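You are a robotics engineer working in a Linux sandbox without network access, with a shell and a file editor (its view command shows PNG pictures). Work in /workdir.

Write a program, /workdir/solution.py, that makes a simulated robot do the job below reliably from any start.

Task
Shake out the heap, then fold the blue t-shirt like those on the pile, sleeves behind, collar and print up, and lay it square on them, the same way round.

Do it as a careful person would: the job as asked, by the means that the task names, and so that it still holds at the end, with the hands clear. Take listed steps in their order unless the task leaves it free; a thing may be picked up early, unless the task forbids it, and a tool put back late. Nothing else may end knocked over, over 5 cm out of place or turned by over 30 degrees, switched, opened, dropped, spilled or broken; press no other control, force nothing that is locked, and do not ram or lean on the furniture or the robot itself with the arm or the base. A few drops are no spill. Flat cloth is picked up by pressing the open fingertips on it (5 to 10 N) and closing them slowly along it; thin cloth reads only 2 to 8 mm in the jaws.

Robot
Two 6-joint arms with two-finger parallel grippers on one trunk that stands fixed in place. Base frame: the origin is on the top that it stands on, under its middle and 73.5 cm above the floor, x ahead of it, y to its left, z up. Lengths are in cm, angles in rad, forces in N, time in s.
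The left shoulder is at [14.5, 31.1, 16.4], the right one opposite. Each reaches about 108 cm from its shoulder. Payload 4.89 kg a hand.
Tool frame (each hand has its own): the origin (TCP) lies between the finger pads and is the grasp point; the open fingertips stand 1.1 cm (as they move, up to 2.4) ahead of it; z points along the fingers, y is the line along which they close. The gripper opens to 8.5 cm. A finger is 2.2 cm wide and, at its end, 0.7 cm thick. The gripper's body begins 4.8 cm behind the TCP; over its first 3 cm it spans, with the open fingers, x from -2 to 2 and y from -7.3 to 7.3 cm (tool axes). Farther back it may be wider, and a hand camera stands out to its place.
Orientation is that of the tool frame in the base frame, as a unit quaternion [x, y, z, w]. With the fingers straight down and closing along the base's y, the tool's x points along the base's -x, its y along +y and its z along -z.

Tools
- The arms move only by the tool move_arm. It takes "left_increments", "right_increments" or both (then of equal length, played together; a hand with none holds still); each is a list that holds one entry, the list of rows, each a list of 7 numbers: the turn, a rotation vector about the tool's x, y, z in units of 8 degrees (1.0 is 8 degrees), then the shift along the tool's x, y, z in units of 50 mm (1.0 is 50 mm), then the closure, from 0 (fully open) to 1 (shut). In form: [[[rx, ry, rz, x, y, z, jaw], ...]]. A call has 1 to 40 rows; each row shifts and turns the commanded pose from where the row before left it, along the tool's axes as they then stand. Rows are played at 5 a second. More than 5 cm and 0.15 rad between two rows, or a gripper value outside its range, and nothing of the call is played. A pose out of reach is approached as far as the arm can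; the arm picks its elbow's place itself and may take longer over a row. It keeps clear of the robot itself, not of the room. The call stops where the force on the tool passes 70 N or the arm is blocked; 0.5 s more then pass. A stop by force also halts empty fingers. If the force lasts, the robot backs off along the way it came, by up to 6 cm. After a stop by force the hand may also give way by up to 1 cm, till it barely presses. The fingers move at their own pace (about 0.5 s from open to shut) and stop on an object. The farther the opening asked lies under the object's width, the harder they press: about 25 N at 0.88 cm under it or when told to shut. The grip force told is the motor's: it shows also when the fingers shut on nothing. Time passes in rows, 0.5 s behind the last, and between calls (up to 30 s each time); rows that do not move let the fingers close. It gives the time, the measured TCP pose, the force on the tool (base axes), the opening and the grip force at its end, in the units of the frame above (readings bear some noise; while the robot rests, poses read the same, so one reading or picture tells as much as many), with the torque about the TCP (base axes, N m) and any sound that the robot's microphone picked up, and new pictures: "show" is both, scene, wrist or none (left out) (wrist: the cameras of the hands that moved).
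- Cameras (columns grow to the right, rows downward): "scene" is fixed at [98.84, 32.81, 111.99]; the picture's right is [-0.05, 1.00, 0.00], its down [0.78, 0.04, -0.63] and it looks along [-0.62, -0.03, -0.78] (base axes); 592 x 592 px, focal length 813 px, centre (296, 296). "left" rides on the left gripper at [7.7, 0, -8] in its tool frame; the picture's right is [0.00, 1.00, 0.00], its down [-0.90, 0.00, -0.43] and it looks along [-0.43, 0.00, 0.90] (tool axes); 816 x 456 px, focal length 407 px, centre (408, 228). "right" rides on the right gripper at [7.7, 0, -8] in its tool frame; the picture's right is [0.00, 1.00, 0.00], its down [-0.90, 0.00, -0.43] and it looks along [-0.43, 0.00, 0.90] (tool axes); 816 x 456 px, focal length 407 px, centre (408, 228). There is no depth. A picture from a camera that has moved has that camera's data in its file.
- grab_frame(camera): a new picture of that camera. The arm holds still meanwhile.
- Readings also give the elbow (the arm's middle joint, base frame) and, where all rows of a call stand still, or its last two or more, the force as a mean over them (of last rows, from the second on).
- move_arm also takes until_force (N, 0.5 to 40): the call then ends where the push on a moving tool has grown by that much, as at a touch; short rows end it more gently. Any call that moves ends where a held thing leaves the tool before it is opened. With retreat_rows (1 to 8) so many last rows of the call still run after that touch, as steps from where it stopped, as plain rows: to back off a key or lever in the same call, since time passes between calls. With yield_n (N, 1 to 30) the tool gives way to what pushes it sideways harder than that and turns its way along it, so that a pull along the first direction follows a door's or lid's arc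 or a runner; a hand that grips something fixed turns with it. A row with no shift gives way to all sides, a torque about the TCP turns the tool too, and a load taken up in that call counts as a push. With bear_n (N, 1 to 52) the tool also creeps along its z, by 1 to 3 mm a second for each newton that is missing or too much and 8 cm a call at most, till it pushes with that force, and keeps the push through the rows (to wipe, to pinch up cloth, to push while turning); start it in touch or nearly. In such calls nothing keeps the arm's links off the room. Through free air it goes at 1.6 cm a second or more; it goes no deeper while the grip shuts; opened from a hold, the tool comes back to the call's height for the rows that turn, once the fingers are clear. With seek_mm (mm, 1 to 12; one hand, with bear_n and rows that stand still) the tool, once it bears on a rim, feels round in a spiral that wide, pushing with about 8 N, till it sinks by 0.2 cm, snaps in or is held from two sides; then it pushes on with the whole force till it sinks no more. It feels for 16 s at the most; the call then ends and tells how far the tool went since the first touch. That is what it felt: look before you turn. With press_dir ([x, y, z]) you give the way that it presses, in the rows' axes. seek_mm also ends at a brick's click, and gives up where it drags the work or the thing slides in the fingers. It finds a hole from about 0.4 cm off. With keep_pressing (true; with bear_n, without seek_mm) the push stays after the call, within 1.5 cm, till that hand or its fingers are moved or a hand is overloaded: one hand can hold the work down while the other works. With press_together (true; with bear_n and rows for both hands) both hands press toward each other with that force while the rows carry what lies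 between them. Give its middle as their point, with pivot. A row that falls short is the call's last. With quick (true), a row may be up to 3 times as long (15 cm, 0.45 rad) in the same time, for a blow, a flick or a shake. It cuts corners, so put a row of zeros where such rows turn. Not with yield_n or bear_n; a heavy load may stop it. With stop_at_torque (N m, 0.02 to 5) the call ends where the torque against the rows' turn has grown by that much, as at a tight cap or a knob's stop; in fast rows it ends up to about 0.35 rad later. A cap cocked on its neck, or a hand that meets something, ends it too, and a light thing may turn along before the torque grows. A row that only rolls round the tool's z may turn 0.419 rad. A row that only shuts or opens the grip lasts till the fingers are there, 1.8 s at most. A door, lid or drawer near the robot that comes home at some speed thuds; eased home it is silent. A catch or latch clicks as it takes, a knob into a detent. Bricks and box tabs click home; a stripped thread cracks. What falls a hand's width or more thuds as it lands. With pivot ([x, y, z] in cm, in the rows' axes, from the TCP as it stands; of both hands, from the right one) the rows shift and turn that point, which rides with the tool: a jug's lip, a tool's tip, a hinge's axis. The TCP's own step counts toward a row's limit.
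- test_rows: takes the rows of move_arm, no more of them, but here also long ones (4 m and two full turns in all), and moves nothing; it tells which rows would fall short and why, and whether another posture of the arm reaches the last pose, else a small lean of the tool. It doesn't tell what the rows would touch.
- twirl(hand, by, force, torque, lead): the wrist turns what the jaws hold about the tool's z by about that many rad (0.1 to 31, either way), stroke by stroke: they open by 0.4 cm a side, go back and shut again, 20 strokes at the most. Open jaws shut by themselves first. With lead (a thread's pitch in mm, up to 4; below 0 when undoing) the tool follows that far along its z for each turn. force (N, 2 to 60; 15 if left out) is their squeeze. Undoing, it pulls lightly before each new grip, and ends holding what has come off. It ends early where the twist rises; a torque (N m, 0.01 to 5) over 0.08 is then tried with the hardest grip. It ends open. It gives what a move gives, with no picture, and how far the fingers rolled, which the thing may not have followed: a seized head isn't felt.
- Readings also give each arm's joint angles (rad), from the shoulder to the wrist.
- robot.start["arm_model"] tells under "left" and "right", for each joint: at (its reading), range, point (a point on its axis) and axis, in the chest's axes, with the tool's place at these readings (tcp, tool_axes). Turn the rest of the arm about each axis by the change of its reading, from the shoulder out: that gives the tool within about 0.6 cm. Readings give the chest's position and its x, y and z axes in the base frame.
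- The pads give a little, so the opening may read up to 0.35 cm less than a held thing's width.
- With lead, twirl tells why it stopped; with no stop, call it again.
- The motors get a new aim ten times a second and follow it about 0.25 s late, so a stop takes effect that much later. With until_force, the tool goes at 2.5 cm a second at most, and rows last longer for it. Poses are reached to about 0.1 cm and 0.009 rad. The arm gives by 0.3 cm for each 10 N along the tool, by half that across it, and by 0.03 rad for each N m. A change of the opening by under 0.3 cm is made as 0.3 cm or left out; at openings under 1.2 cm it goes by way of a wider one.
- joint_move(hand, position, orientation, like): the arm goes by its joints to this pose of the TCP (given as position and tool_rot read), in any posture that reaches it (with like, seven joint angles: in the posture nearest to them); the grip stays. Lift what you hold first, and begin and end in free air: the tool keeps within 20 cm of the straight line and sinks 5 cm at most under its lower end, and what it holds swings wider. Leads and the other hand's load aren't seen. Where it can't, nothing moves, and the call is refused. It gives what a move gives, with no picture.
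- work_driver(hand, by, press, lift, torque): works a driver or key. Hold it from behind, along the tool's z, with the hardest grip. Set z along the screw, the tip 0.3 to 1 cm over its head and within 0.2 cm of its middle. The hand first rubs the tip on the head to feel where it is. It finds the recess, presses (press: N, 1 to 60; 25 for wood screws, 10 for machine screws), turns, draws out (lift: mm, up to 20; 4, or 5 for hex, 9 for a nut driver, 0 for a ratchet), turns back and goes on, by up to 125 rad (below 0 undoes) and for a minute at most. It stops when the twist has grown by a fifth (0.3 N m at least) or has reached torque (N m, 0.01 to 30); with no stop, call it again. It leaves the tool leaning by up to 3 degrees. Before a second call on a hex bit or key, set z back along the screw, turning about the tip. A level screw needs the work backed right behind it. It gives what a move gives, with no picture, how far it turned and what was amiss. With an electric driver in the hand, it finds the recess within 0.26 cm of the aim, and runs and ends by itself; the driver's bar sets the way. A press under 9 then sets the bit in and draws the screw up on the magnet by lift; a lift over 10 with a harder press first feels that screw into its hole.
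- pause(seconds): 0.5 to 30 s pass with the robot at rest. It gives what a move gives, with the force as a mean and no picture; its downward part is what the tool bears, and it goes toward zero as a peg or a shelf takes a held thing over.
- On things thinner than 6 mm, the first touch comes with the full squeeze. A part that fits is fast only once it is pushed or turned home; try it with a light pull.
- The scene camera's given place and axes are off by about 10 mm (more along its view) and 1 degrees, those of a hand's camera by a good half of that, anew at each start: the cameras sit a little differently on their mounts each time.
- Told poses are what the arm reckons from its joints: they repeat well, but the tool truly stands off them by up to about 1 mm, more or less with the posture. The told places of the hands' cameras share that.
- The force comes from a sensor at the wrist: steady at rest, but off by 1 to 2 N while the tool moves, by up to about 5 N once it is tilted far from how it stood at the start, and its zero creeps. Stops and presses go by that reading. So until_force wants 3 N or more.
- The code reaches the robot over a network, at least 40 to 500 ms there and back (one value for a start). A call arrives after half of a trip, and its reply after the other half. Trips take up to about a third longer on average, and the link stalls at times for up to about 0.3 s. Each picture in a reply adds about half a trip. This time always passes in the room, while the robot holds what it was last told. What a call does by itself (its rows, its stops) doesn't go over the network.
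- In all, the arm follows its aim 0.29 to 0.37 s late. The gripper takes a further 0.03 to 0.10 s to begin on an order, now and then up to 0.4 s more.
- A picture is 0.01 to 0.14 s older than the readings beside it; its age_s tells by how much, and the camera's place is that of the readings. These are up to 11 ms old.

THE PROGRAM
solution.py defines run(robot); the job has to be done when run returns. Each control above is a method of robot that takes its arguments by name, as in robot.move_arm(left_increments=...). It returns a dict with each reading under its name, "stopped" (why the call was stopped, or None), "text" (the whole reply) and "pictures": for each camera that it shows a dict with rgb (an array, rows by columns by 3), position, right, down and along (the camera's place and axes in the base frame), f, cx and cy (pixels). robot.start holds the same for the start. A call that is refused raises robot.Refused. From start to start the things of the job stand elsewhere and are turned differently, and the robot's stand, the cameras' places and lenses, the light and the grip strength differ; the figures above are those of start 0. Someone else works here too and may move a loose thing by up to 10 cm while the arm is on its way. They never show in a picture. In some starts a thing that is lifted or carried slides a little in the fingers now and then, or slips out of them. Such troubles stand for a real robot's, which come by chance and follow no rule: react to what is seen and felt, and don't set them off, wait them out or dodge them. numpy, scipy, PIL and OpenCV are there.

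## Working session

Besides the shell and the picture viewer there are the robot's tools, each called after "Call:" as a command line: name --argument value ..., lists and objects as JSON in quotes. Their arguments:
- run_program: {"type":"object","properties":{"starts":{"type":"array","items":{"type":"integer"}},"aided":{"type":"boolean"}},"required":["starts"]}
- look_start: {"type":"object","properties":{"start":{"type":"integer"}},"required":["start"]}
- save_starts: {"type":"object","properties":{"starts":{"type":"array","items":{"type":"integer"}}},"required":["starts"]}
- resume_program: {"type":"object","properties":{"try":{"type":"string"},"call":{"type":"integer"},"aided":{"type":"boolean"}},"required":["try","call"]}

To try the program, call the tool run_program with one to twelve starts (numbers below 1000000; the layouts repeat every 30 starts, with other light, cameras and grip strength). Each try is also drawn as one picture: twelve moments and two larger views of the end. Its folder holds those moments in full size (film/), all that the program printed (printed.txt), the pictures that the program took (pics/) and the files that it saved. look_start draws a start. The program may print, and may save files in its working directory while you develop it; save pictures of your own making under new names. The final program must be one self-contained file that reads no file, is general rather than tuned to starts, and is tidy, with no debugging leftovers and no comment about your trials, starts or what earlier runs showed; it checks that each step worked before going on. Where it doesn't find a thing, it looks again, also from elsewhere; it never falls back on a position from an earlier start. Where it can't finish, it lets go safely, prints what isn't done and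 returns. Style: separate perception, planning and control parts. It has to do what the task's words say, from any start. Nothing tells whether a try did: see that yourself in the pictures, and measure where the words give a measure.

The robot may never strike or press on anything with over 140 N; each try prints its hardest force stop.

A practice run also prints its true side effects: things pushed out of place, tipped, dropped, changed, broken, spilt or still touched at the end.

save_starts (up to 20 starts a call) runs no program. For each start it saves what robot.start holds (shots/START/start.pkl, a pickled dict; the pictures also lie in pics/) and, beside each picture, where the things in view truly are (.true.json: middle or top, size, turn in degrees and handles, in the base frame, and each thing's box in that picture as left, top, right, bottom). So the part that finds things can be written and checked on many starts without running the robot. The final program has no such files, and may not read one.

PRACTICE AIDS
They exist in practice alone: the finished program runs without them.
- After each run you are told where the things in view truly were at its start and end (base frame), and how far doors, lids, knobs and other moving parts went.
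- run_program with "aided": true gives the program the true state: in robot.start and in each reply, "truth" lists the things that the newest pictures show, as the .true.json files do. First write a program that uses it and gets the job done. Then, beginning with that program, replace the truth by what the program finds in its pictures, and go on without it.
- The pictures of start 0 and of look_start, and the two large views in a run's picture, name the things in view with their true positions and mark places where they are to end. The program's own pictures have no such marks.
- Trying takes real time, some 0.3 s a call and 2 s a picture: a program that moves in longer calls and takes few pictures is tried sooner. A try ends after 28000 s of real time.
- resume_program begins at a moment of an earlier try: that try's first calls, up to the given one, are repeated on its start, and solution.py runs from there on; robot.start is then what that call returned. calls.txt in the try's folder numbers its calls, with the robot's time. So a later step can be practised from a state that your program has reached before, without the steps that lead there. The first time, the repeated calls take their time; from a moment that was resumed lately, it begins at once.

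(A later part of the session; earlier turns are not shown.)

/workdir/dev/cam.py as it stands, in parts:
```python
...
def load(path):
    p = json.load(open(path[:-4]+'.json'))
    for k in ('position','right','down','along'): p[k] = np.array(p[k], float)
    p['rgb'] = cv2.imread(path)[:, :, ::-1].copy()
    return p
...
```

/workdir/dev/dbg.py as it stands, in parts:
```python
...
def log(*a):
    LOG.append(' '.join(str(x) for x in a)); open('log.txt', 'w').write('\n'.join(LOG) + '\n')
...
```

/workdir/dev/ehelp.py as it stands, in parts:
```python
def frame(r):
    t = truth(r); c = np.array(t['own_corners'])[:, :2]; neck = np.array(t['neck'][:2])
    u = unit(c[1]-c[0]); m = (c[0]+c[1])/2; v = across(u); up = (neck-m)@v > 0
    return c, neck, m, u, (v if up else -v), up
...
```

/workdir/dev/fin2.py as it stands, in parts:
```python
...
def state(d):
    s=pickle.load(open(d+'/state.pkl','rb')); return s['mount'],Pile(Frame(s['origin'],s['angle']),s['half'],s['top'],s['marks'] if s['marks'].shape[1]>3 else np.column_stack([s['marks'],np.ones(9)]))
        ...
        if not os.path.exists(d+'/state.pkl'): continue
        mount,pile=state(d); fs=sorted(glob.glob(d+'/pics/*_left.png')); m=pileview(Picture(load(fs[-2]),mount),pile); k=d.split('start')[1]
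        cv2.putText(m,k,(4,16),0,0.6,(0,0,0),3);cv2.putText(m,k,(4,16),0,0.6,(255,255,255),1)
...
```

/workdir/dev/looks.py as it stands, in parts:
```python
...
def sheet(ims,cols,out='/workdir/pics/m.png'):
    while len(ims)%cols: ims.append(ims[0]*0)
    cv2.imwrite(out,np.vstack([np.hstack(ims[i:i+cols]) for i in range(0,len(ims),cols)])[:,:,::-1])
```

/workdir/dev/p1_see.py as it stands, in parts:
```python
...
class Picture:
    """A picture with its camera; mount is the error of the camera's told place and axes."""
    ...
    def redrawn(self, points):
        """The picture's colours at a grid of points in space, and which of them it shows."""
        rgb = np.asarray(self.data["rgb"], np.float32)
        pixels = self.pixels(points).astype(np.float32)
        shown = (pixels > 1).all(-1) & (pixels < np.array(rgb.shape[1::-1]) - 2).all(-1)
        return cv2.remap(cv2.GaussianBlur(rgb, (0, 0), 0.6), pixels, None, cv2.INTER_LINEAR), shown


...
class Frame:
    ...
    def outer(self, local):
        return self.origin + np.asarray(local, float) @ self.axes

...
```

Call:
run_program --starts '[50,57,33,36,45,51,46,47,48,49,52,53]' --aided true

```text
start 50: the program ran to its end; ended at 193 s after 81 calls; force stops 0; side effects: none; picture: runs/021_start50/film.png
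truly, at the start (base frame, cm): blue t-shirt middle [30.3, 3.1, 3.0], its own corners (two of the hem, then the upper outer ends) [[29.5, 10.2, 0.2], [30.1, 4.7, 0.1], [20.1, -0.5, 0.1], [37.8, 9.1, 0.1]], the middle of its top edge [27.6, -5.5, 0.4], 20% lying open
truly, at the end (base frame, cm): blue t-shirt middle [35.8, -46.9, 6.1], its own corners (two of the hem, then the upper outer ends) [[30.8, -44.1, 5.5], [27.7, -38.2, 4.9], [33.9, -45.3, 6.2], [34.7, -45.5, 4.9]], the middle of its top edge [24.2, -43.3, 5.0], 32% lying open; folded blue t-shirt middle [34.5, -46.8, 3.7], turned 76.0 degrees; folded blue t-shirt middle [33.6, -46.8, 1.6], turned 73.0 degrees; small grey board middle [33.9, -47.1, 0.3], turned 74.0 degrees
shirt shaken out
shirt turned
shirt laid flat
shirt halved
shirt stacked
Not done: the shirt is on the pile, but it sticks out
CRASH                                     ~~~~~~^^^^^
  File "solution.py", line 1417, in finale
    job.hands.travel({h: p, other(h): job.parked(other(h))})
    ~~~~~~~~~~~~~~~~^^^^^^^^^^^^^^^^^^^^^^^^^^^^^^^^^^^^^^^^
  File "solution.py", line 1050, in travel
    self.play(self.planner.travel(self.poses(), goals))
              ~~~~~~~~~~~~~~~~~~~^^^^^^^^^^^^^^^^^^^^^
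  File "solution.py", line 706, in travel
    raise NoWay("no clear way for the hands")
<run_path>.NoWay: no clear way for the hands

start 57: the program ran to its end; ended at 164 s after 67 calls; force stops 0; side effects: none; picture: runs/021_start57/film.png
truly, at the start (base frame, cm): blue t-shirt middle [27.7, 4.9, 3.0], its own corners (two of the hem, then the upper outer ends) [[28.5, -2.2, 0.2], [27.9, 3.3, 0.1], [37.9, 8.5, 0.1], [20.2, -1.1, 0.1]], the middle of its top edge [30.4, 13.5, 0.4], 20% lying open; folded blue t-shirt middle [35.0, -41.3, 3.7], turned 120.0 degrees; folded blue t-shirt middle [34.4, -41.8, 1.6], turned 117.0 degrees
truly, at the end (base frame, cm): blue t-shirt middle [35.7, -41.0, 6.1], its own corners (two of the hem, then the upper outer ends) [[29.2, -43.9, 4.9], [27.8, -39.4, 6.2], [35.1, -44.9, 5.8], [34.1, -40.2, 4.9]], the middle of its top edge [25.3, -46.7, 4.9], 30% lying open; folded blue t-shirt middle [35.0, -41.3, 3.7], turned 120.0 degrees; folded blue t-shirt middle [34.4, -41.8, 1.6], turned 117.0 degrees; small grey board middle [34.8, -41.9, 0.3], turned 119.0 degrees
shirt shaken out
shirt laid flat
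shirt halved
shirt stacked
CRASH                                     ~~~~~~^^^^^
  File "solution.py", line 1417, in finale
    job.hands.travel({h: p, other(h): job.parked(other(h))})
    ~~~~~~~~~~~~~~~~^^^^^^^^^^^^^^^^^^^^^^^^^^^^^^^^^^^^^^^^
  File "solution.py", line 1050, in travel
    self.play(self.planner.travel(self.poses(), goals))
              ~~~~~~~~~~~~~~~~~~~^^^^^^^^^^^^^^^^^^^^^
  File "solution.py", line 706, in travel
    raise NoWay("no clear way for the hands")
<run_path>.NoWay: no clear way for the hands

start 33: the program ran to its end; ended at 204 s after 91 calls; force stops 0; side effects: none; picture: runs/021_start33/film.png
truly, at the start (base frame, cm): blue t-shirt middle [25.3, 23.1, 3.0], its own corners (two of the hem, then the upper outer ends) [[24.5, 30.2, 0.2], [25.1, 24.7, 0.1], [15.1, 19.5, 0.1], [32.8, 29.1, 0.1]], the middle of its top edge [22.6, 14.5, 0.4], 20% lying open; folded blue t-shirt middle [30.6, -7.6, 3.7], turned 95.0 degrees; folded blue t-shirt middle [29.4, -8.3, 1.6], turned 92.0 degrees; small grey board middle [30.1, -8.1, 0.3], turned 94.0 degrees
truly, at the end (base frame, cm): blue t-shirt middle [31.0, -7.4, 6.0], its own corners (two of the hem, then the upper outer ends) [[20.2, -10.0, 4.9], [19.9, -2.9, 4.9], [30.7, -9.5, 6.0], [29.7, -6.1, 4.8]], the middle of its top edge [21.4, -9.6, 6.6], 27% lying open; folded blue t-shirt middle [30.6, -7.6, 3.7], turned 95.0 degrees; folded blue t-shirt middle [29.3, -8.3, 1.6], turned 92.0 degrees; small grey board middle [30.1, -8.1, 0.3], turned 94.0 degrees
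shirt shaken out
shirt turned
shirt laid flat
shirt halved
shirt stacked

start 36: the program ran to its end; ended at 209 s after 90 calls; force stops 0; side effects: none; picture: runs/021_start36/film.png
truly, at the start (base frame, cm): blue t-shirt middle [25.3, 23.1, 3.0], its own corners (two of the hem, then the upper outer ends) [[24.5, 30.2, 0.2], [25.1, 24.7, 0.1], [15.1, 19.5, 0.1], [32.8, 29.1, 0.1]], the middle of its top edge [22.6, 14.5, 0.4], 20% lying open; folded blue t-shirt middle [33.6, -15.8, 3.7], turned 93.0 degrees; folded blue t-shirt middle [32.4, -16.4, 1.6], turned 90.0 degrees; small grey board middle [33.1, -16.3, 0.3], turned 92.0 degrees
truly, at the end (base frame, cm): blue t-shirt middle [33.7, -15.9, 5.9], its own corners (two of the hem, then the upper outer ends) [[24.9, -17.3, 4.9], [23.3, -13.2, 4.9], [31.8, -19.1, 5.7], [30.8, -12.8, 4.9]], the middle of its top edge [22.6, -16.0, 5.0], 28% lying open; folded blue t-shirt middle [33.6, -15.8, 3.7], turned 93.0 degrees; folded blue t-shirt middle [32.4, -16.4, 1.6], turned 90.0 degrees; small grey board middle [33.1, -16.3, 0.3], turned 92.0 degrees
shirt shaken out
shirt turned
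shirt laid flat
shirt halved
shirt stacked

start 45: the program ran to its end; ended at 216 s after 90 calls; force stops 0; side effects: none; picture: runs/021_start45/film.png
truly, at the start (base frame, cm): blue t-shirt middle [22.7, 24.9, 3.0], its own corners (two of the hem, then the upper outer ends) [[23.5, 17.8, 0.2], [22.9, 23.3, 0.1], [32.9, 28.5, 0.1], [15.2, 18.9, 0.1]], the middle of its top edge [25.4, 33.5, 0.4], 20% lying open; folded blue t-shirt middle [28.9, -13.1, 3.7], turned 109.0 degrees; folded blue t-shirt middle [28.0, -14.1, 1.6], turned 107.0 degrees; small grey board middle [28.5, -13.7, 0.3], turned 108.0 degrees
truly, at the end (base frame, cm): blue t-shirt middle [28.9, -12.9, 6.0], its own corners (two of the hem, then the upper outer ends) [[20.2, -16.1, 4.9], [20.2, -13.5, 4.9], [28.8, -16.3, 5.7], [26.0, -11.3, 4.8]], the middle of its top edge [18.6, -15.9, 5.0], 28% lying open; folded blue t-shirt middle [28.9, -13.1, 3.7], turned 109.0 degrees; folded blue t-shirt middle [28.0, -14.1, 1.6], turned 107.0 degrees; small grey board middle [28.5, -13.7, 0.3], turned 108.0 degrees
shirt shaken out
shirt turned
shirt laid flat
shirt halved
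shirt stacked

start 51: the program ran to its end; ended at 211 s after 92 calls; force stops 0; side effects: none; picture: runs/021_start51/film.png
truly, at the start (base frame, cm): blue t-shirt middle [22.7, 24.9, 3.0], its own corners (two of the hem, then the upper outer ends) [[23.5, 17.8, 0.2], [22.9, 23.3, 0.1], [32.9, 28.5, 0.1], [15.2, 18.9, 0.1]], the middle of its top edge [25.4, 33.5, 0.4], 20% lying open; folded blue t-shirt middle [30.4, -23.7, 3.7], turned 80.0 degrees; folded blue t-shirt middle [29.4, -23.4, 1.6], turned 78.0 degrees
truly, at the end (base frame, cm): blue t-shirt middle [30.8, -23.7, 6.1], its own corners (two of the hem, then the upper outer ends) [[21.1, -21.5, 4.9], [21.9, -19.0, 4.9], [28.3, -26.1, 6.0], [30.1, -23.5, 4.9]], the middle of its top edge [20.3, -23.8, 6.0], 27% lying open; folded blue t-shirt middle [30.4, -23.6, 3.7], turned 80.0 degrees; folded blue t-shirt middle [29.4, -23.4, 1.6], turned 78.0 degrees; small grey board middle [29.8, -24.0, 0.3], turned 79.0 degrees
shirt shaken out
shirt turned
shirt laid flat
shirt halved
shirt stacked

start 46: the program ran to its end; ended at 211 s after 90 calls; force stops 1, the hardest at 70 N; side effects: none; picture: runs/021_start46/film.png
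truly, at the start (base frame, cm): blue t-shirt middle [22.7, 24.9, 3.0], its own corners (two of the hem, then the upper outer ends) [[23.5, 17.8, 0.2], [22.9, 23.3, 0.1], [32.9, 28.5, 0.1], [15.2, 18.9, 0.1]], the middle of its top edge [25.4, 33.5, 0.4], 20% lying open
truly, at the end (base frame, cm): blue t-shirt middle [32.9, -23.8, 6.0], its own corners (two of the hem, then the upper outer ends) [[25.5, -27.2, 4.9], [22.8, -24.8, 4.9], [32.4, -29.0, 6.6], [29.5, -22.1, 4.8]], the middle of its top edge [22.3, -27.8, 4.9], 28% lying open; folded blue t-shirt middle [32.6, -24.1, 3.7], turned 112.0 degrees; folded blue t-shirt middle [31.8, -24.9, 1.6], turned 109.0 degrees; small grey board middle [32.3, -24.7, 0.3], turned 111.0 degrees
shirt shaken out
shirt turned
shirt laid flat
shirt halved
shirt stacked

start 47: the program ran to its end; ended at 203 s after 90 calls; force stops 0; side effects: none; picture: runs/021_start47/film.png
truly, at the start (base frame, cm): blue t-shirt middle [22.7, 24.9, 3.0], its own corners (two of the hem, then the upper outer ends) [[23.5, 17.8, 0.2], [22.9, 23.3, 0.1], [32.9, 28.5, 0.1], [15.2, 18.9, 0.1]], the middle of its top edge [25.4, 33.5, 0.4], 20% lying open; folded blue t-shirt middle [35.1, -23.5, 3.7], turned 80.0 degrees; folded blue t-shirt middle [34.1, -23.3, 1.6], turned 77.0 degrees; small grey board middle [34.5, -23.9, 0.3], turned 79.0 degrees
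truly, at the end (base frame, cm): blue t-shirt middle [35.4, -23.6, 5.9], its own corners (two of the hem, then the upper outer ends) [[24.7, -23.8, 4.9], [26.7, -19.5, 4.9], [33.7, -26.3, 6.0], [34.3, -20.3, 4.8]], the middle of its top edge [24.6, -21.2, 5.3], 29% lying open; folded blue t-shirt middle [35.1, -23.5, 3.7], turned 80.0 degrees; folded blue t-shirt middle [34.1, -23.3, 1.6], turned 78.0 degrees; small grey board middle [34.5, -23.9, 0.3], turned 79.0 degrees
shirt shaken out
shirt turned
shirt laid flat
shirt halved
shirt stacked

start 48: the program ran to its end; ended at 203 s after 90 calls; force stops 0; side effects: none; picture: runs/021_start48/film.png
truly, at the start (base frame, cm): blue t-shirt middle [25.3, 23.1, 3.0], its own corners (two of the hem, then the upper outer ends) [[24.5, 30.2, 0.2], [25.1, 24.7, 0.1], [15.1, 19.5, 0.1], [32.8, 29.1, 0.1]], the middle of its top edge [22.6, 14.5, 0.4], 20% lying open; folded blue t-shirt middle [31.1, -9.9, 3.7], turned 110.0 degrees; folded blue t-shirt middle [30.3, -10.8, 1.6], turned 107.0 degrees; small grey board middle [30.8, -10.5, 0.3], turned 109.0 degrees
truly, at the end (base frame, cm): blue t-shirt middle [31.4, -10.1, 5.9], its own corners (two of the hem, then the upper outer ends) [[23.3, -14.0, 4.9], [21.0, -9.5, 4.9], [30.6, -12.7, 5.6], [27.8, -8.0, 4.9]], the middle of its top edge [20.5, -13.4, 4.8], 30% lying open; folded blue t-shirt middle [31.1, -9.9, 3.7], turned 110.0 degrees; folded blue t-shirt middle [30.3, -10.8, 1.6], turned 107.0 degrees; small grey board middle [30.8, -10.5, 0.3], turned 109.0 degrees
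shirt shaken out
shirt turned
shirt laid flat
shirt halved
shirt stacked

start 49: the program ran to its end; ended at 220 s after 92 calls; force stops 0; side effects: none; picture: runs/021_start49/film.png
truly, at the start (base frame, cm): blue t-shirt middle [22.7, 24.9, 3.0], its own corners (two of the hem, then the upper outer ends) [[23.5, 17.8, 0.2], [22.9, 23.3, 0.1], [32.9, 28.5, 0.1], [15.2, 18.9, 0.1]], the middle of its top edge [25.4, 33.5, 0.4], 20% lying open; folded blue t-shirt middle [31.1, -24.2, 3.7], turned 112.0 degrees; folded blue t-shirt middle [30.3, -25.0, 1.6], turned 109.0 degrees; small grey board middle [30.8, -24.9, 0.3], turned 111.0 degrees
truly, at the end (base frame, cm): blue t-shirt middle [32.0, -23.6, 6.3], its own corners (two of the hem, then the upper outer ends) [[25.0, -25.8, 4.9], [22.9, -24.9, 4.9], [31.2, -25.4, 7.6], [28.8, -23.6, 4.9]], the middle of its top edge [21.1, -27.2, 5.1], 28% lying open; folded blue t-shirt middle [31.1, -24.2, 3.7], turned 112.0 degrees; folded blue t-shirt middle [30.3, -25.0, 1.6], turned 110.0 degrees; small grey board middle [30.8, -24.9, 0.3], turned 111.0 degrees
shirt shaken out
shirt turned
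shirt laid flat
shirt halved
shirt stacked

start 52: the program ran to its end; ended at 212 s after 90 calls; force stops 0; side effects: none; picture: runs/021_start52/film.png
truly, at the start (base frame, cm): blue t-shirt middle [22.7, 24.9, 3.0], its own corners (two of the hem, then the upper outer ends) [[23.5, 17.8, 0.2], [22.9, 23.3, 0.1], [32.9, 28.5, 0.1], [15.2, 18.9, 0.1]], the middle of its top edge [25.4, 33.5, 0.4], 20% lying open; folded blue t-shirt middle [33.4, -12.0, 3.7], turned 84.0 degrees; folded blue t-shirt middle [32.4, -11.6, 1.6], turned 81.0 degrees; small grey board middle [32.9, -12.4, 0.3], turned 82.0 degrees
truly, at the end (base frame, cm): blue t-shirt middle [33.6, -12.0, 5.8], its own corners (two of the hem, then the upper outer ends) [[24.5, -11.5, 4.9], [24.7, -6.6, 5.7], [31.4, -14.2, 5.7], [32.1, -10.1, 4.9]], the middle of its top edge [22.6, -9.1, 4.9], 30% lying open; folded blue t-shirt middle [33.4, -11.9, 3.7], turned 84.0 degrees; folded blue t-shirt middle [32.4, -11.6, 1.6], turned 81.0 degrees; small grey board middle [32.9, -12.3, 0.3], turned 82.0 degrees
shirt shaken out
shirt turned
shirt laid flat
shirt halved
shirt stacked

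start 53: the program ran to its end; ended at 189 s after 90 calls; force stops 0; side effects: none; picture: runs/021_start53/film.png
truly, at the start (base frame, cm): blue t-shirt middle [25.3, 23.1, 3.0], its own corners (two of the hem, then the upper outer ends) [[24.5, 30.2, 0.2], [25.1, 24.7, 0.1], [15.1, 19.5, 0.1], [32.8, 29.1, 0.1]], the middle of its top edge [22.6, 14.5, 0.4], 20% lying open; folded blue t-shirt middle [32.7, -23.5, 3.7], turned 62.0 degrees; folded blue t-shirt middle [31.8, -23.8, 1.6], turned 59.0 degrees; small grey board middle [32.0, -23.6, 0.3], turned 61.0 degrees
truly, at the end (base frame, cm): blue t-shirt middle [33.4, -23.8, 6.1], its own corners (two of the hem, then the upper outer ends) [[27.0, -19.2, 4.9], [28.3, -15.6, 6.1], [29.6, -25.2, 6.2], [32.5, -21.5, 4.9]], the middle of its top edge [23.0, -18.3, 4.9], 29% lying open; folded blue t-shirt middle [32.7, -23.5, 3.7], turned 62.0 degrees; folded blue t-shirt middle [31.8, -23.8, 1.6], turned 59.0 degrees; small grey board middle [32.0, -23.6, 0.3], turned 61.0 degrees
shirt shaken out
shirt turned
shirt laid flat
shirt halved
shirt stacked
```

```bash
cd /workdir; for k in 33 36 45 46 47 48 49 50 51 52 53 57; do echo $k $(grep -o "top [0-9.]*$" runs/021_start$k/log.txt | tail -6 | tr '\n' ' ') $(grep FAULT runs/021_start$k/log.txt) $(grep HOLD runs/021_start$k/log.txt | tail -1); done; grep -h "STOP" runs/021_start46/log.txt | cut -c1-280; grep -h "test " runs/021*/log.txt | grep -v "every row" | cut -c1-170; python3 - <<'E'
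s=open('/workdir/dev/fin2.py').read()
s=s.replace("fs=sorted(glob.glob(d+'/pics/*_left.png'));","fs=sorted(glob.glob(d+'/pics/*_left.png')); fs=fs[:-2] if os.environ.get('B') and 'CRASH' not in open(d+'/printed.txt').read() else fs;")
open('/workdir/dev/fin2.py','w').write(s)
E
B=1 python3 dev/fin2.py pics/fin021a.png 021; python3 dev/fin2.py pics/fin021b.png 021 && echo ok
```

```text
33 top 2.8 top 9.5 top 9.5 top 9.5 top 9.1 top 9.1 FAULT None HOLD {'right': ([29.9, 35.5], 0, [-10.0, -0.0]), 'left': ([47.5, 35.6], 0, [-30.0, -0.0])}
36 top 3.0 top 10.4 top 10.4 top 10.4 top 8.8 top 8.8 FAULT None HOLD {'right': ([30.2, 28.3], 0, [0.0, 0.0]), 'left': ([47.3, 28.3], 0, [-20.0, -0.0])}
45 top 3.9 top 10.1 top 10.1 top 10.1 top 9.2 top 9.2 FAULT None HOLD {'right': ([30.2, 31.1], 0, [-10.0, 0.0]), 'left': ([47.4, 31.1], 0, [-30.0, 0.0])}
46 top 2.5 top 9.0 top 9.0 top 9.0 top 8.4 top 8.4 FAULT None HOLD {'left': ([30.2, 20.1], 0, [0.0, -0.0]), 'right': ([47.5, 19.9], 0, [-10.0, 0.0])}
47 top 2.8 top 8.6 top 8.6 top 8.6 top 8.4 top 8.4 FAULT None HOLD {'left': ([30.1, 20.7], 1, [0.0, 0.0]), 'right': ([47.5, 21.0], 1, [-10.0, -0.0])}
48 top 2.8 top 8.8 top 8.8 top 8.8 top 7.9 top 7.9 FAULT None HOLD {'right': ([30.3, 34.2], 1, [-10.0, -0.0]), 'left': ([47.6, 34.4], 1, [-30.0, -0.0])}
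49 top 3.0 top 10.5 top 10.5 top 10.5 top 9.8 top 9.8 FAULT None HOLD {'left': ([29.9, 20.7], -1, [0.0, -0.0]), 'right': ([47.3, 20.4], -1, [-10.0, 0.0])}
50 top 3.0 top 2.8 top 2.8 top 9.4 top 9.4 top 9.4 FAULT it sticks out HOLD {'left': ([47.8, 17.7], 1, [0.0, 0.0]), 'right': ([30.3, 17.4], 1, [20.0, 0.0])}
51 top 3.8 top 8.5 top 8.5 top 8.5 top 8.3 top 8.3 FAULT None HOLD {'left': ([31.0, 20.7], 2, [0.0, 0.0]), 'right': ([47.9, 21.2], 2, [-20.0, -1.0])}
52 top 3.0 top 8.4 top 8.4 top 8.4 top 8.2 top 8.2 FAULT None HOLD {'right': ([30.6, 32.2], 0, [-10.0, 0.0]), 'left': ([47.5, 32.1], 0, [-30.0, 0.0])}
53 top 3.3 top 9.6 top 9.6 top 9.6 top 8.5 top 8.5 FAULT None HOLD {'left': ([29.3, 20.9], 0, [0.0, 0.0]), 'right': ([47.0, 21.1], 0, [-10.0, -0.0])}
57 top 3.3 top 6.0 top 6.0 top 9.9 top 9.9 top 9.9 FAULT None HOLD {'left': ([48.2, 18.2], 1, [0.0, 0.0]), 'right': ([31.1, 17.8], 1, [20.0, 0.0])}
#18 move_arm 10 ['bear_n'] t=28.4 wall=73 | [15.0, 16.0, 2.6] F[0.0, -0.1, 1.2] w0.32 g33.6 | [32.6, 29.1, 2.7] F[0.2, 0.0, 1.4] w0.27 g36.9 STOP stopped in row 6 (left hand): the force on the tool passed its limit at 70 N (the readings are from after the 
#21 move_arm 4 ['until_force'] t=43.4 wall=259 | [36.1, 36.0, 40.3] F[0.2, -1.9, -0.4] w0.27 g32.8 | [36.1, -12.2, 40.4] F[-0.5, 1.9, -0.5] w0.27 g36.6 STOP stopped in row 4 (left hand): the force on the tool changed by as much as was asked; the commanded pose now li
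#81 move_arm 12 ['until_force'] t=195.7 wall=2197 | [40.6, -28.6, 7.8] F[0.6, -0.8, 2.3] w5.53 g0.7 | [44.0, -45.0, 48.3] F[0.1, 0.0, 0.1] w2.96 g0.2 STOP stopped in row 7 (left hand): the force on the tool changed by as much as was asked; the commanded pose now li
#84 move_arm 12 ['until_force'] t=200.6 wall=2239 | [30.4, -32.5, 7.8] F[0.2, 0.0, 1.5] w5.47 g0.5 | [44.0, -45.0, 48.3] F[0.5, 0.0, 0.0] w2.96 g0.0 STOP stopped in row 7 (left hand): the force on the tool changed by as much as was asked; the commanded pose now li
#28 test left hand would fall short: row 10, 11, 12, 13, 14, 15, 16, 17 (row 10: the arm would meet the robot's body; short by 3.7 cm and 0
ok
```

View /workdir/pics/fin021a.png

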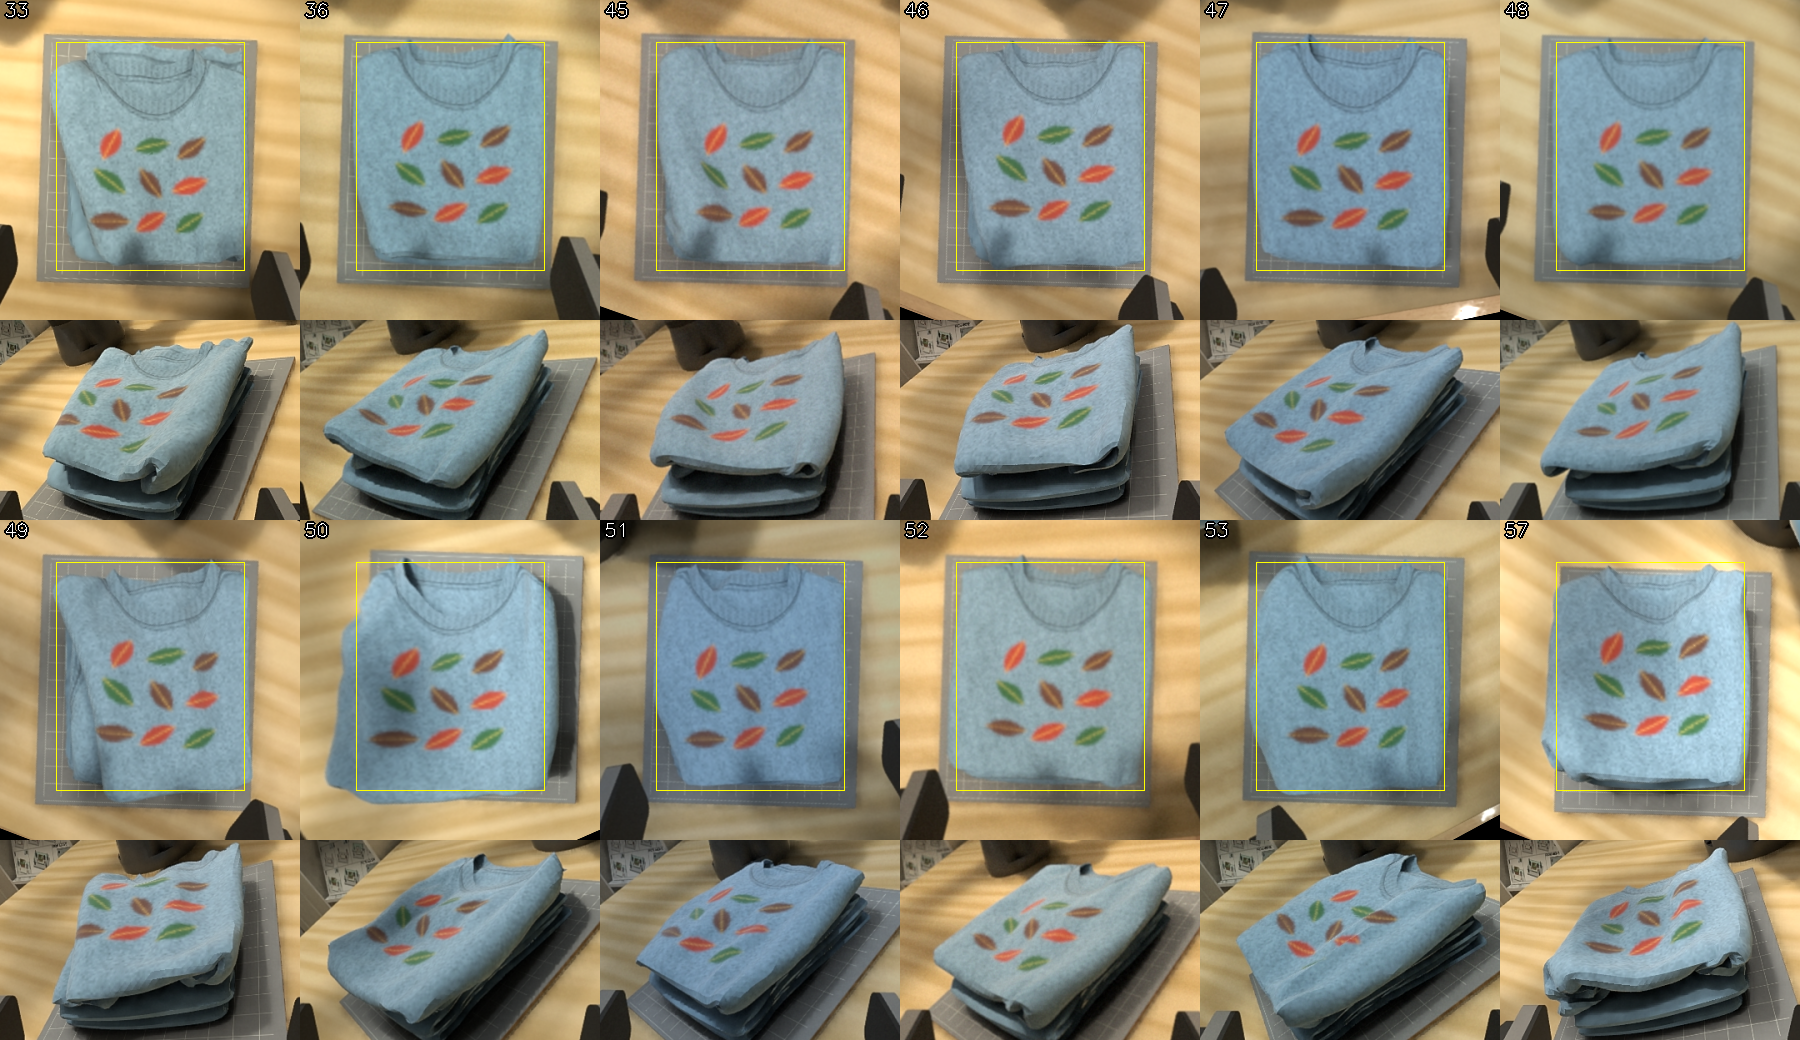

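View /workdir/pics/fin021b.png

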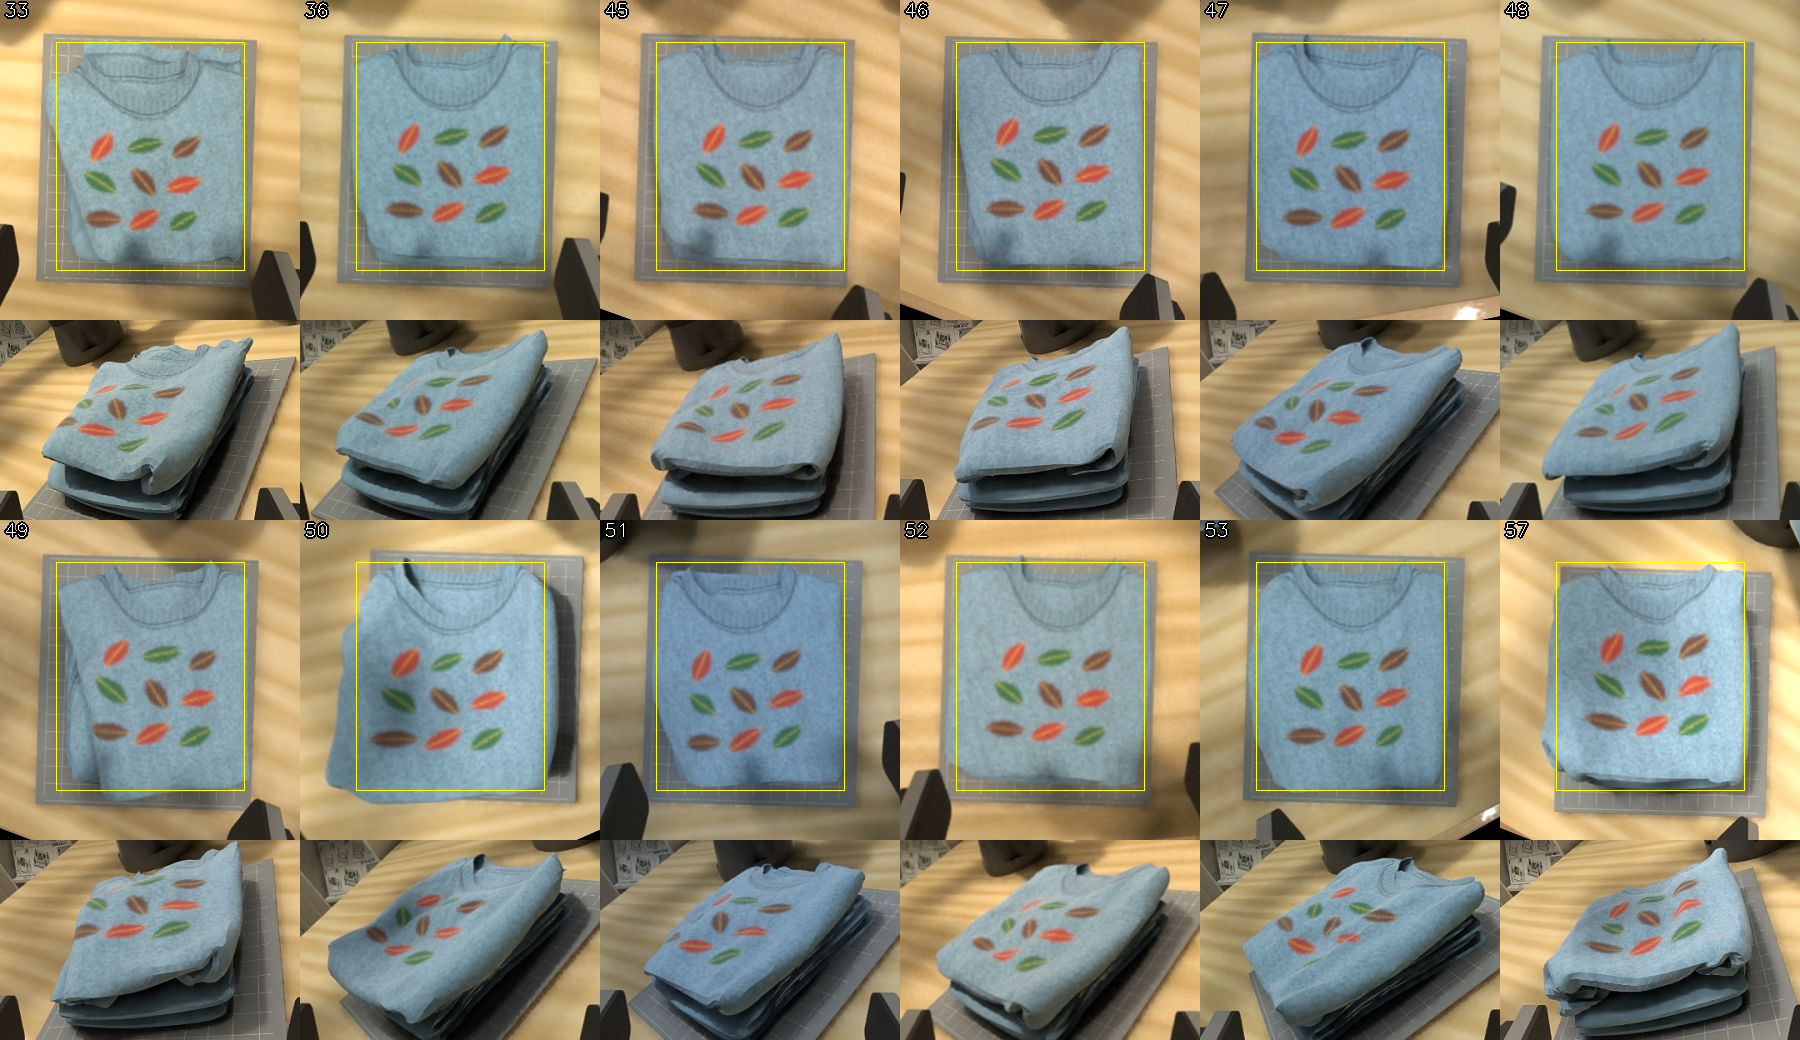

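```bash
cd /workdir; grep -B4 -A2 "limit at 70" runs/021_start46/log.txt | cut -c1-330; grep -h -B1 -m1 "bear_n" runs/021*/log.txt | grep -v "^--" | cut -c1-160 | head -24; cat > /tmp/t7.py <<'E'
import sys,time; sys.path.insert(0,'/workdir/dev')
from looks import *
def relief(pics,pile,zs):
    G=np.stack(np.mgrid[-14*10:14*10,-13*10:13*10],-1)/10; P=pile.frame.outer(G); sc=[]
    for z in zs:
        T=[]
        for p in pics:
            g=np.log(p.redrawn(np.dstack([P,np.full(P.shape[:2],z)]))[0].sum(-1)+20)
            g=cv2.GaussianBlur(g,(0,0),0.8)-cv2.GaussianBlur(g,(0,0),4)
            T.append(g/np.sqrt(cv2.GaussianBlur(g*g,(0,0),4)+1e-5))
        sc.append(cv2.GaussianBlur(sum(a*b for a,b in combinations(T,2))/3,(0,0),5))
    sc=np.array(sc); return zs[sc.argmax(0)],sc.max(0)
ims=[]
for k in (33,36,45,46,47,50,51,57):
    d=f'runs/021_start{k}'; mount,pile=state(d); fs=sorted(glob.glob(d+'/pics/*_left.png'))
    pics=[Picture(load(f),mount) for f in fs[3:6]]; t=time.time()
    h,s=relief(pics,pile,np.arange(-1,11,0.25)); print(k,pile.top,np.percentile(h[60:220,60:200],[1,10,50,90,99]),np.median(s[60:220,60:200]).round(2),time.time()-t)
    ims.append(cv2.applyColorMap(np.clip(h*24,0,255).astype('u1'),cv2.COLORMAP_TURBO)[...,::-1])
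sheet(ims,8)
E
python3 /tmp/t7.py
```

```text
#15 test every row is in reach
HOLD {'right': ([32.6, 29.0], 36, [0.0, 0.0]), 'left': ([15.6, 16.6], 36, [16.0, 12.0])}
#16 move_arm 14 ['quick'] t=24.3 wall=33 | [15.0, 16.2, 6.1] F[0.9, 0.0, 0.4] w3.04 g0.0 | [32.5, 29.0, 6.3] F[0.0, -0.1, 0.4] w2.99 g0.0
#17 move_arm 2 [] t=25.6 wall=39 | [15.0, 16.1, 2.6] F[0.2, 0.1, 0.5] w3.04 g0.3 | [32.6, 29.0, 2.8] F[0.5, -0.6, 0.4] w2.99 g0.0
#18 move_arm 10 ['bear_n'] t=28.4 wall=73 | [15.0, 16.0, 2.6] F[0.0, -0.1, 1.2] w0.32 g33.6 | [32.6, 29.1, 2.7] F[0.2, 0.0, 1.4] w0.27 g36.9 STOP stopped in row 6 (left hand): the force on the tool passed its limit at 70 N (the readings are from after the 
#19 move_arm 4 [] t=30.0 wall=95 | [15.0, 16.1, 3.2] F[0.7, -0.1, -0.4] w0.32 g33.3 | [32.6, 29.1, 3.2] F[-0.1, 0.1, -0.4] w0.27 g36.7
#20 move_arm 28 [] t=36.7 wall=187 | [36.4, 22.5, 40.2] F[-0.7, 0.3, -0.7] w0.27 g32.1 | [36.0, 1.4, 40.2] F[0.3, 0.3, -0.3] w0.27 g36.0
#17 move_arm 5 [] t=24.4 wall=42 | [32.0, 31.4, 2.8] F[0.3, -0.5, 1.7] w3.0 g0.4 | [17.6, 15.4, 2.8] F[0.1, 0.1, 0.6] w3.0 g0.0
#18 move_arm 10 ['bear_n'] t=27.9 wall=94 | [32.0, 31.4, 2.8] F[0.8, -0.5, 7.4] w0.44 g33.3 | [17.6, 15.5, 2.6] F[-0.6, -1.2, 7.8] w0.32 g44.2
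#17 move_arm 5 [] t=26.0 wall=47 | [32.0, 31.4, 2.8] F[0.7, -1.0, 1.8] w2.95 g0.3 | [17.4, 15.4, 2.8] F[-0.1, -0.5, 0.1] w2.99 g0.1
#18 move_arm 10 ['bear_n'] t=34.0 wall=160 | [32.0, 31.4, 2.8] F[1.0, 0.2, 6.8] w0.79 g3.5 | [17.4, 15.5, 2.6] F[-0.3, 0.0, 7.0] w0.36 g17.2
#17 move_arm 2 [] t=23.5 wall=37 | [14.9, 16.5, 2.6] F[0.1, 0.8, 1.1] w3.04 g0.1 | [32.7, 29.5, 2.8] F[-0.8, -0.4, 0.6] w3.01 g0.0
#18 move_arm 10 ['bear_n'] t=32.2 wall=153 | [15.0, 16.5, 2.6] F[-0.8, 0.7, 7.5] w0.8 g2.2 | [32.7, 29.6, 2.7] F[-2.2, 0.4, 6.6] w0.35 g17.1
#17 move_arm 2 [] t=25.6 wall=39 | [15.0, 16.1, 2.6] F[0.2, 0.1, 0.5] w3.04 g0.3 | [32.6, 29.0, 2.8] F[0.5, -0.6, 0.4] w2.99 g0.0
#18 move_arm 10 ['bear_n'] t=28.4 wall=73 | [15.0, 16.0, 2.6] F[0.0, -0.1, 1.2] w0.32 g33.6 | [32.6, 29.1, 2.7] F[0.2, 0.0, 1.4] w0.27 g36.9 STOP stopped in row
#17 move_arm 2 [] t=23.2 wall=36 | [15.0, 16.1, 2.6] F[-0.1, 0.7, 0.4] w3.04 g0.0 | [32.8, 29.2, 2.9] F[-0.1, -0.5, 0.3] w3.0 g0.0
#18 move_arm 10 ['bear_n'] t=31.3 wall=137 | [15.1, 16.1, 2.7] F[-3.1, 0.2, 7.4] w0.36 g17.5 | [32.8, 29.4, 2.6] F[-1.2, 1.1, 7.1] w0.76 g1.9
#17 move_arm 7 [] t=23.2 wall=47 | [31.8, 31.5, 2.8] F[0.8, 0.6, 2.5] w3.04 g0.1 | [17.6, 15.4, 2.8] F[0.0, 0.1, 0.4] w3.0 g0.0
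#18 move_arm 10 ['bear_n'] t=30.9 wall=170 | [31.8, 31.6, 2.8] F[0.6, -0.7, 6.9] w0.61 g4.2 | [17.6, 15.5, 2.6] F[-1.3, 0.3, 7.0] w0.36 g21.1
#17 move_arm 2 [] t=26.4 wall=43 | [15.0, 15.9, 2.6] F[-0.4, -0.3, 0.6] w3.04 g0.2 | [32.8, 29.2, 2.8] F[0.1, 0.4, 1.2] w3.0 g0.0
#18 move_arm 10 ['bear_n'] t=34.7 wall=145 | [15.0, 15.9, 2.6] F[-0.7, 0.4, 8.0] w0.33 g24.0 | [32.8, 29.3, 2.7] F[-0.5, 0.8, 6.4] w0.23 g12.2
#17 move_arm 2 [] t=23.8 wall=38 | [36.8, 11.8, 2.8] F[-0.1, 0.3, 0.6] w3.04 g0.1 | [22.4, -4.8, 2.8] F[0.1, 0.2, 0.5] w3.0 g0.1
#18 move_arm 10 ['bear_n'] t=27.2 wall=81 | [36.9, 11.8, 2.7] F[0.8, 0.7, 5.0] w0.36 g39.7 | [22.4, -4.7, 2.6] F[-0.3, 1.0, 7.9] w0.28 g44.0
#17 move_arm 2 [] t=28.2 wall=44 | [14.9, 16.4, 2.7] F[0.0, -0.9, -0.4] w3.04 g0.0 | [32.6, 29.2, 2.8] F[0.1, 0.1, 0.1] w3.0 g0.0
#18 move_arm 10 ['bear_n'] t=31.9 wall=92 | [15.0, 16.4, 2.6] F[-2.0, -0.2, 6.9] w0.4 g28.3 | [32.6, 29.3, 2.6] F[-0.2, 0.8, 7.1] w0.28 g40.4
#17 move_arm 2 [] t=26.8 wall=44 | [15.2, 16.3, 2.6] F[-0.2, -0.3, 0.6] w3.04 g0.0 | [32.4, 29.6, 2.8] F[0.5, -0.4, 0.5] w3.0 g0.2
#18 move_arm 10 ['bear_n'] t=30.5 wall=96 | [15.2, 16.3, 2.6] F[-1.3, -0.5, 6.8] w0.4 g17.4 | [32.4, 29.7, 2.7] F[-0.6, 0.8, 7.4] w0.36 g18.2
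#17 move_arm 5 [] t=22.0 wall=38 | [31.8, 31.5, 2.8] F[-0.5, -0.1, 1.0] w3.03 g0.1 | [17.4, 15.2, 2.8] F[0.1, 1.1, 0.2] w3.0 g0.1
#18 move_arm 10 ['bear_n'] t=25.8 wall=84 | [31.9, 31.6, 2.8] F[0.4, -0.9, 5.9] w0.48 g13.1 | [17.4, 15.3, 2.6] F[0.6, 1.3, 7.5] w0.33 g21.9
#17 move_arm 2 [] t=26.8 wall=43 | [35.2, 12.6, 2.8] F[0.4, 0.8, 0.7] w2.99 g0.1 | [21.3, -3.8, 2.8] F[-0.3, 0.5, 1.9] w2.99 g0.0
#18 move_arm 10 ['bear_n'] t=30.8 wall=102 | [35.3, 12.6, 2.7] F[1.3, -0.6, 7.5] w0.36 g29.8 | [21.3, -3.8, 2.8] F[0.4, 1.1, 6.0] w0.39 g29.9
33 4.432762944194634 [3.5  4.25 4.5  4.75 5.25] 0.73 1.8616456985473633
36 4.136053715555917 [3.25 3.75 4.   4.5  5.  ] 0.72 1.3282599449157715
45 4.331263814438317 [3.5  4.   4.25 4.75 5.25] 0.69 1.3132719993591309
46 4.106491271723525 [3.25 3.75 4.   4.5  5.  ] 0.73 1.3089451789855957
47 4.46534055378116 [3.25 4.   4.5  4.75 6.  ] 0.75 1.309018611907959
50 4.431856711416511 [2.75 4.   4.25 5.   6.  ] 0.75 1.362421989440918
51 4.1506880713204675 [3.25 3.75 4.   4.5  5.  ] 0.72 1.4149861335754395
57 4.259607052502008 [2.75   3.75   4.25   4.75   5.5025] 0.75 1.30570387840271
```

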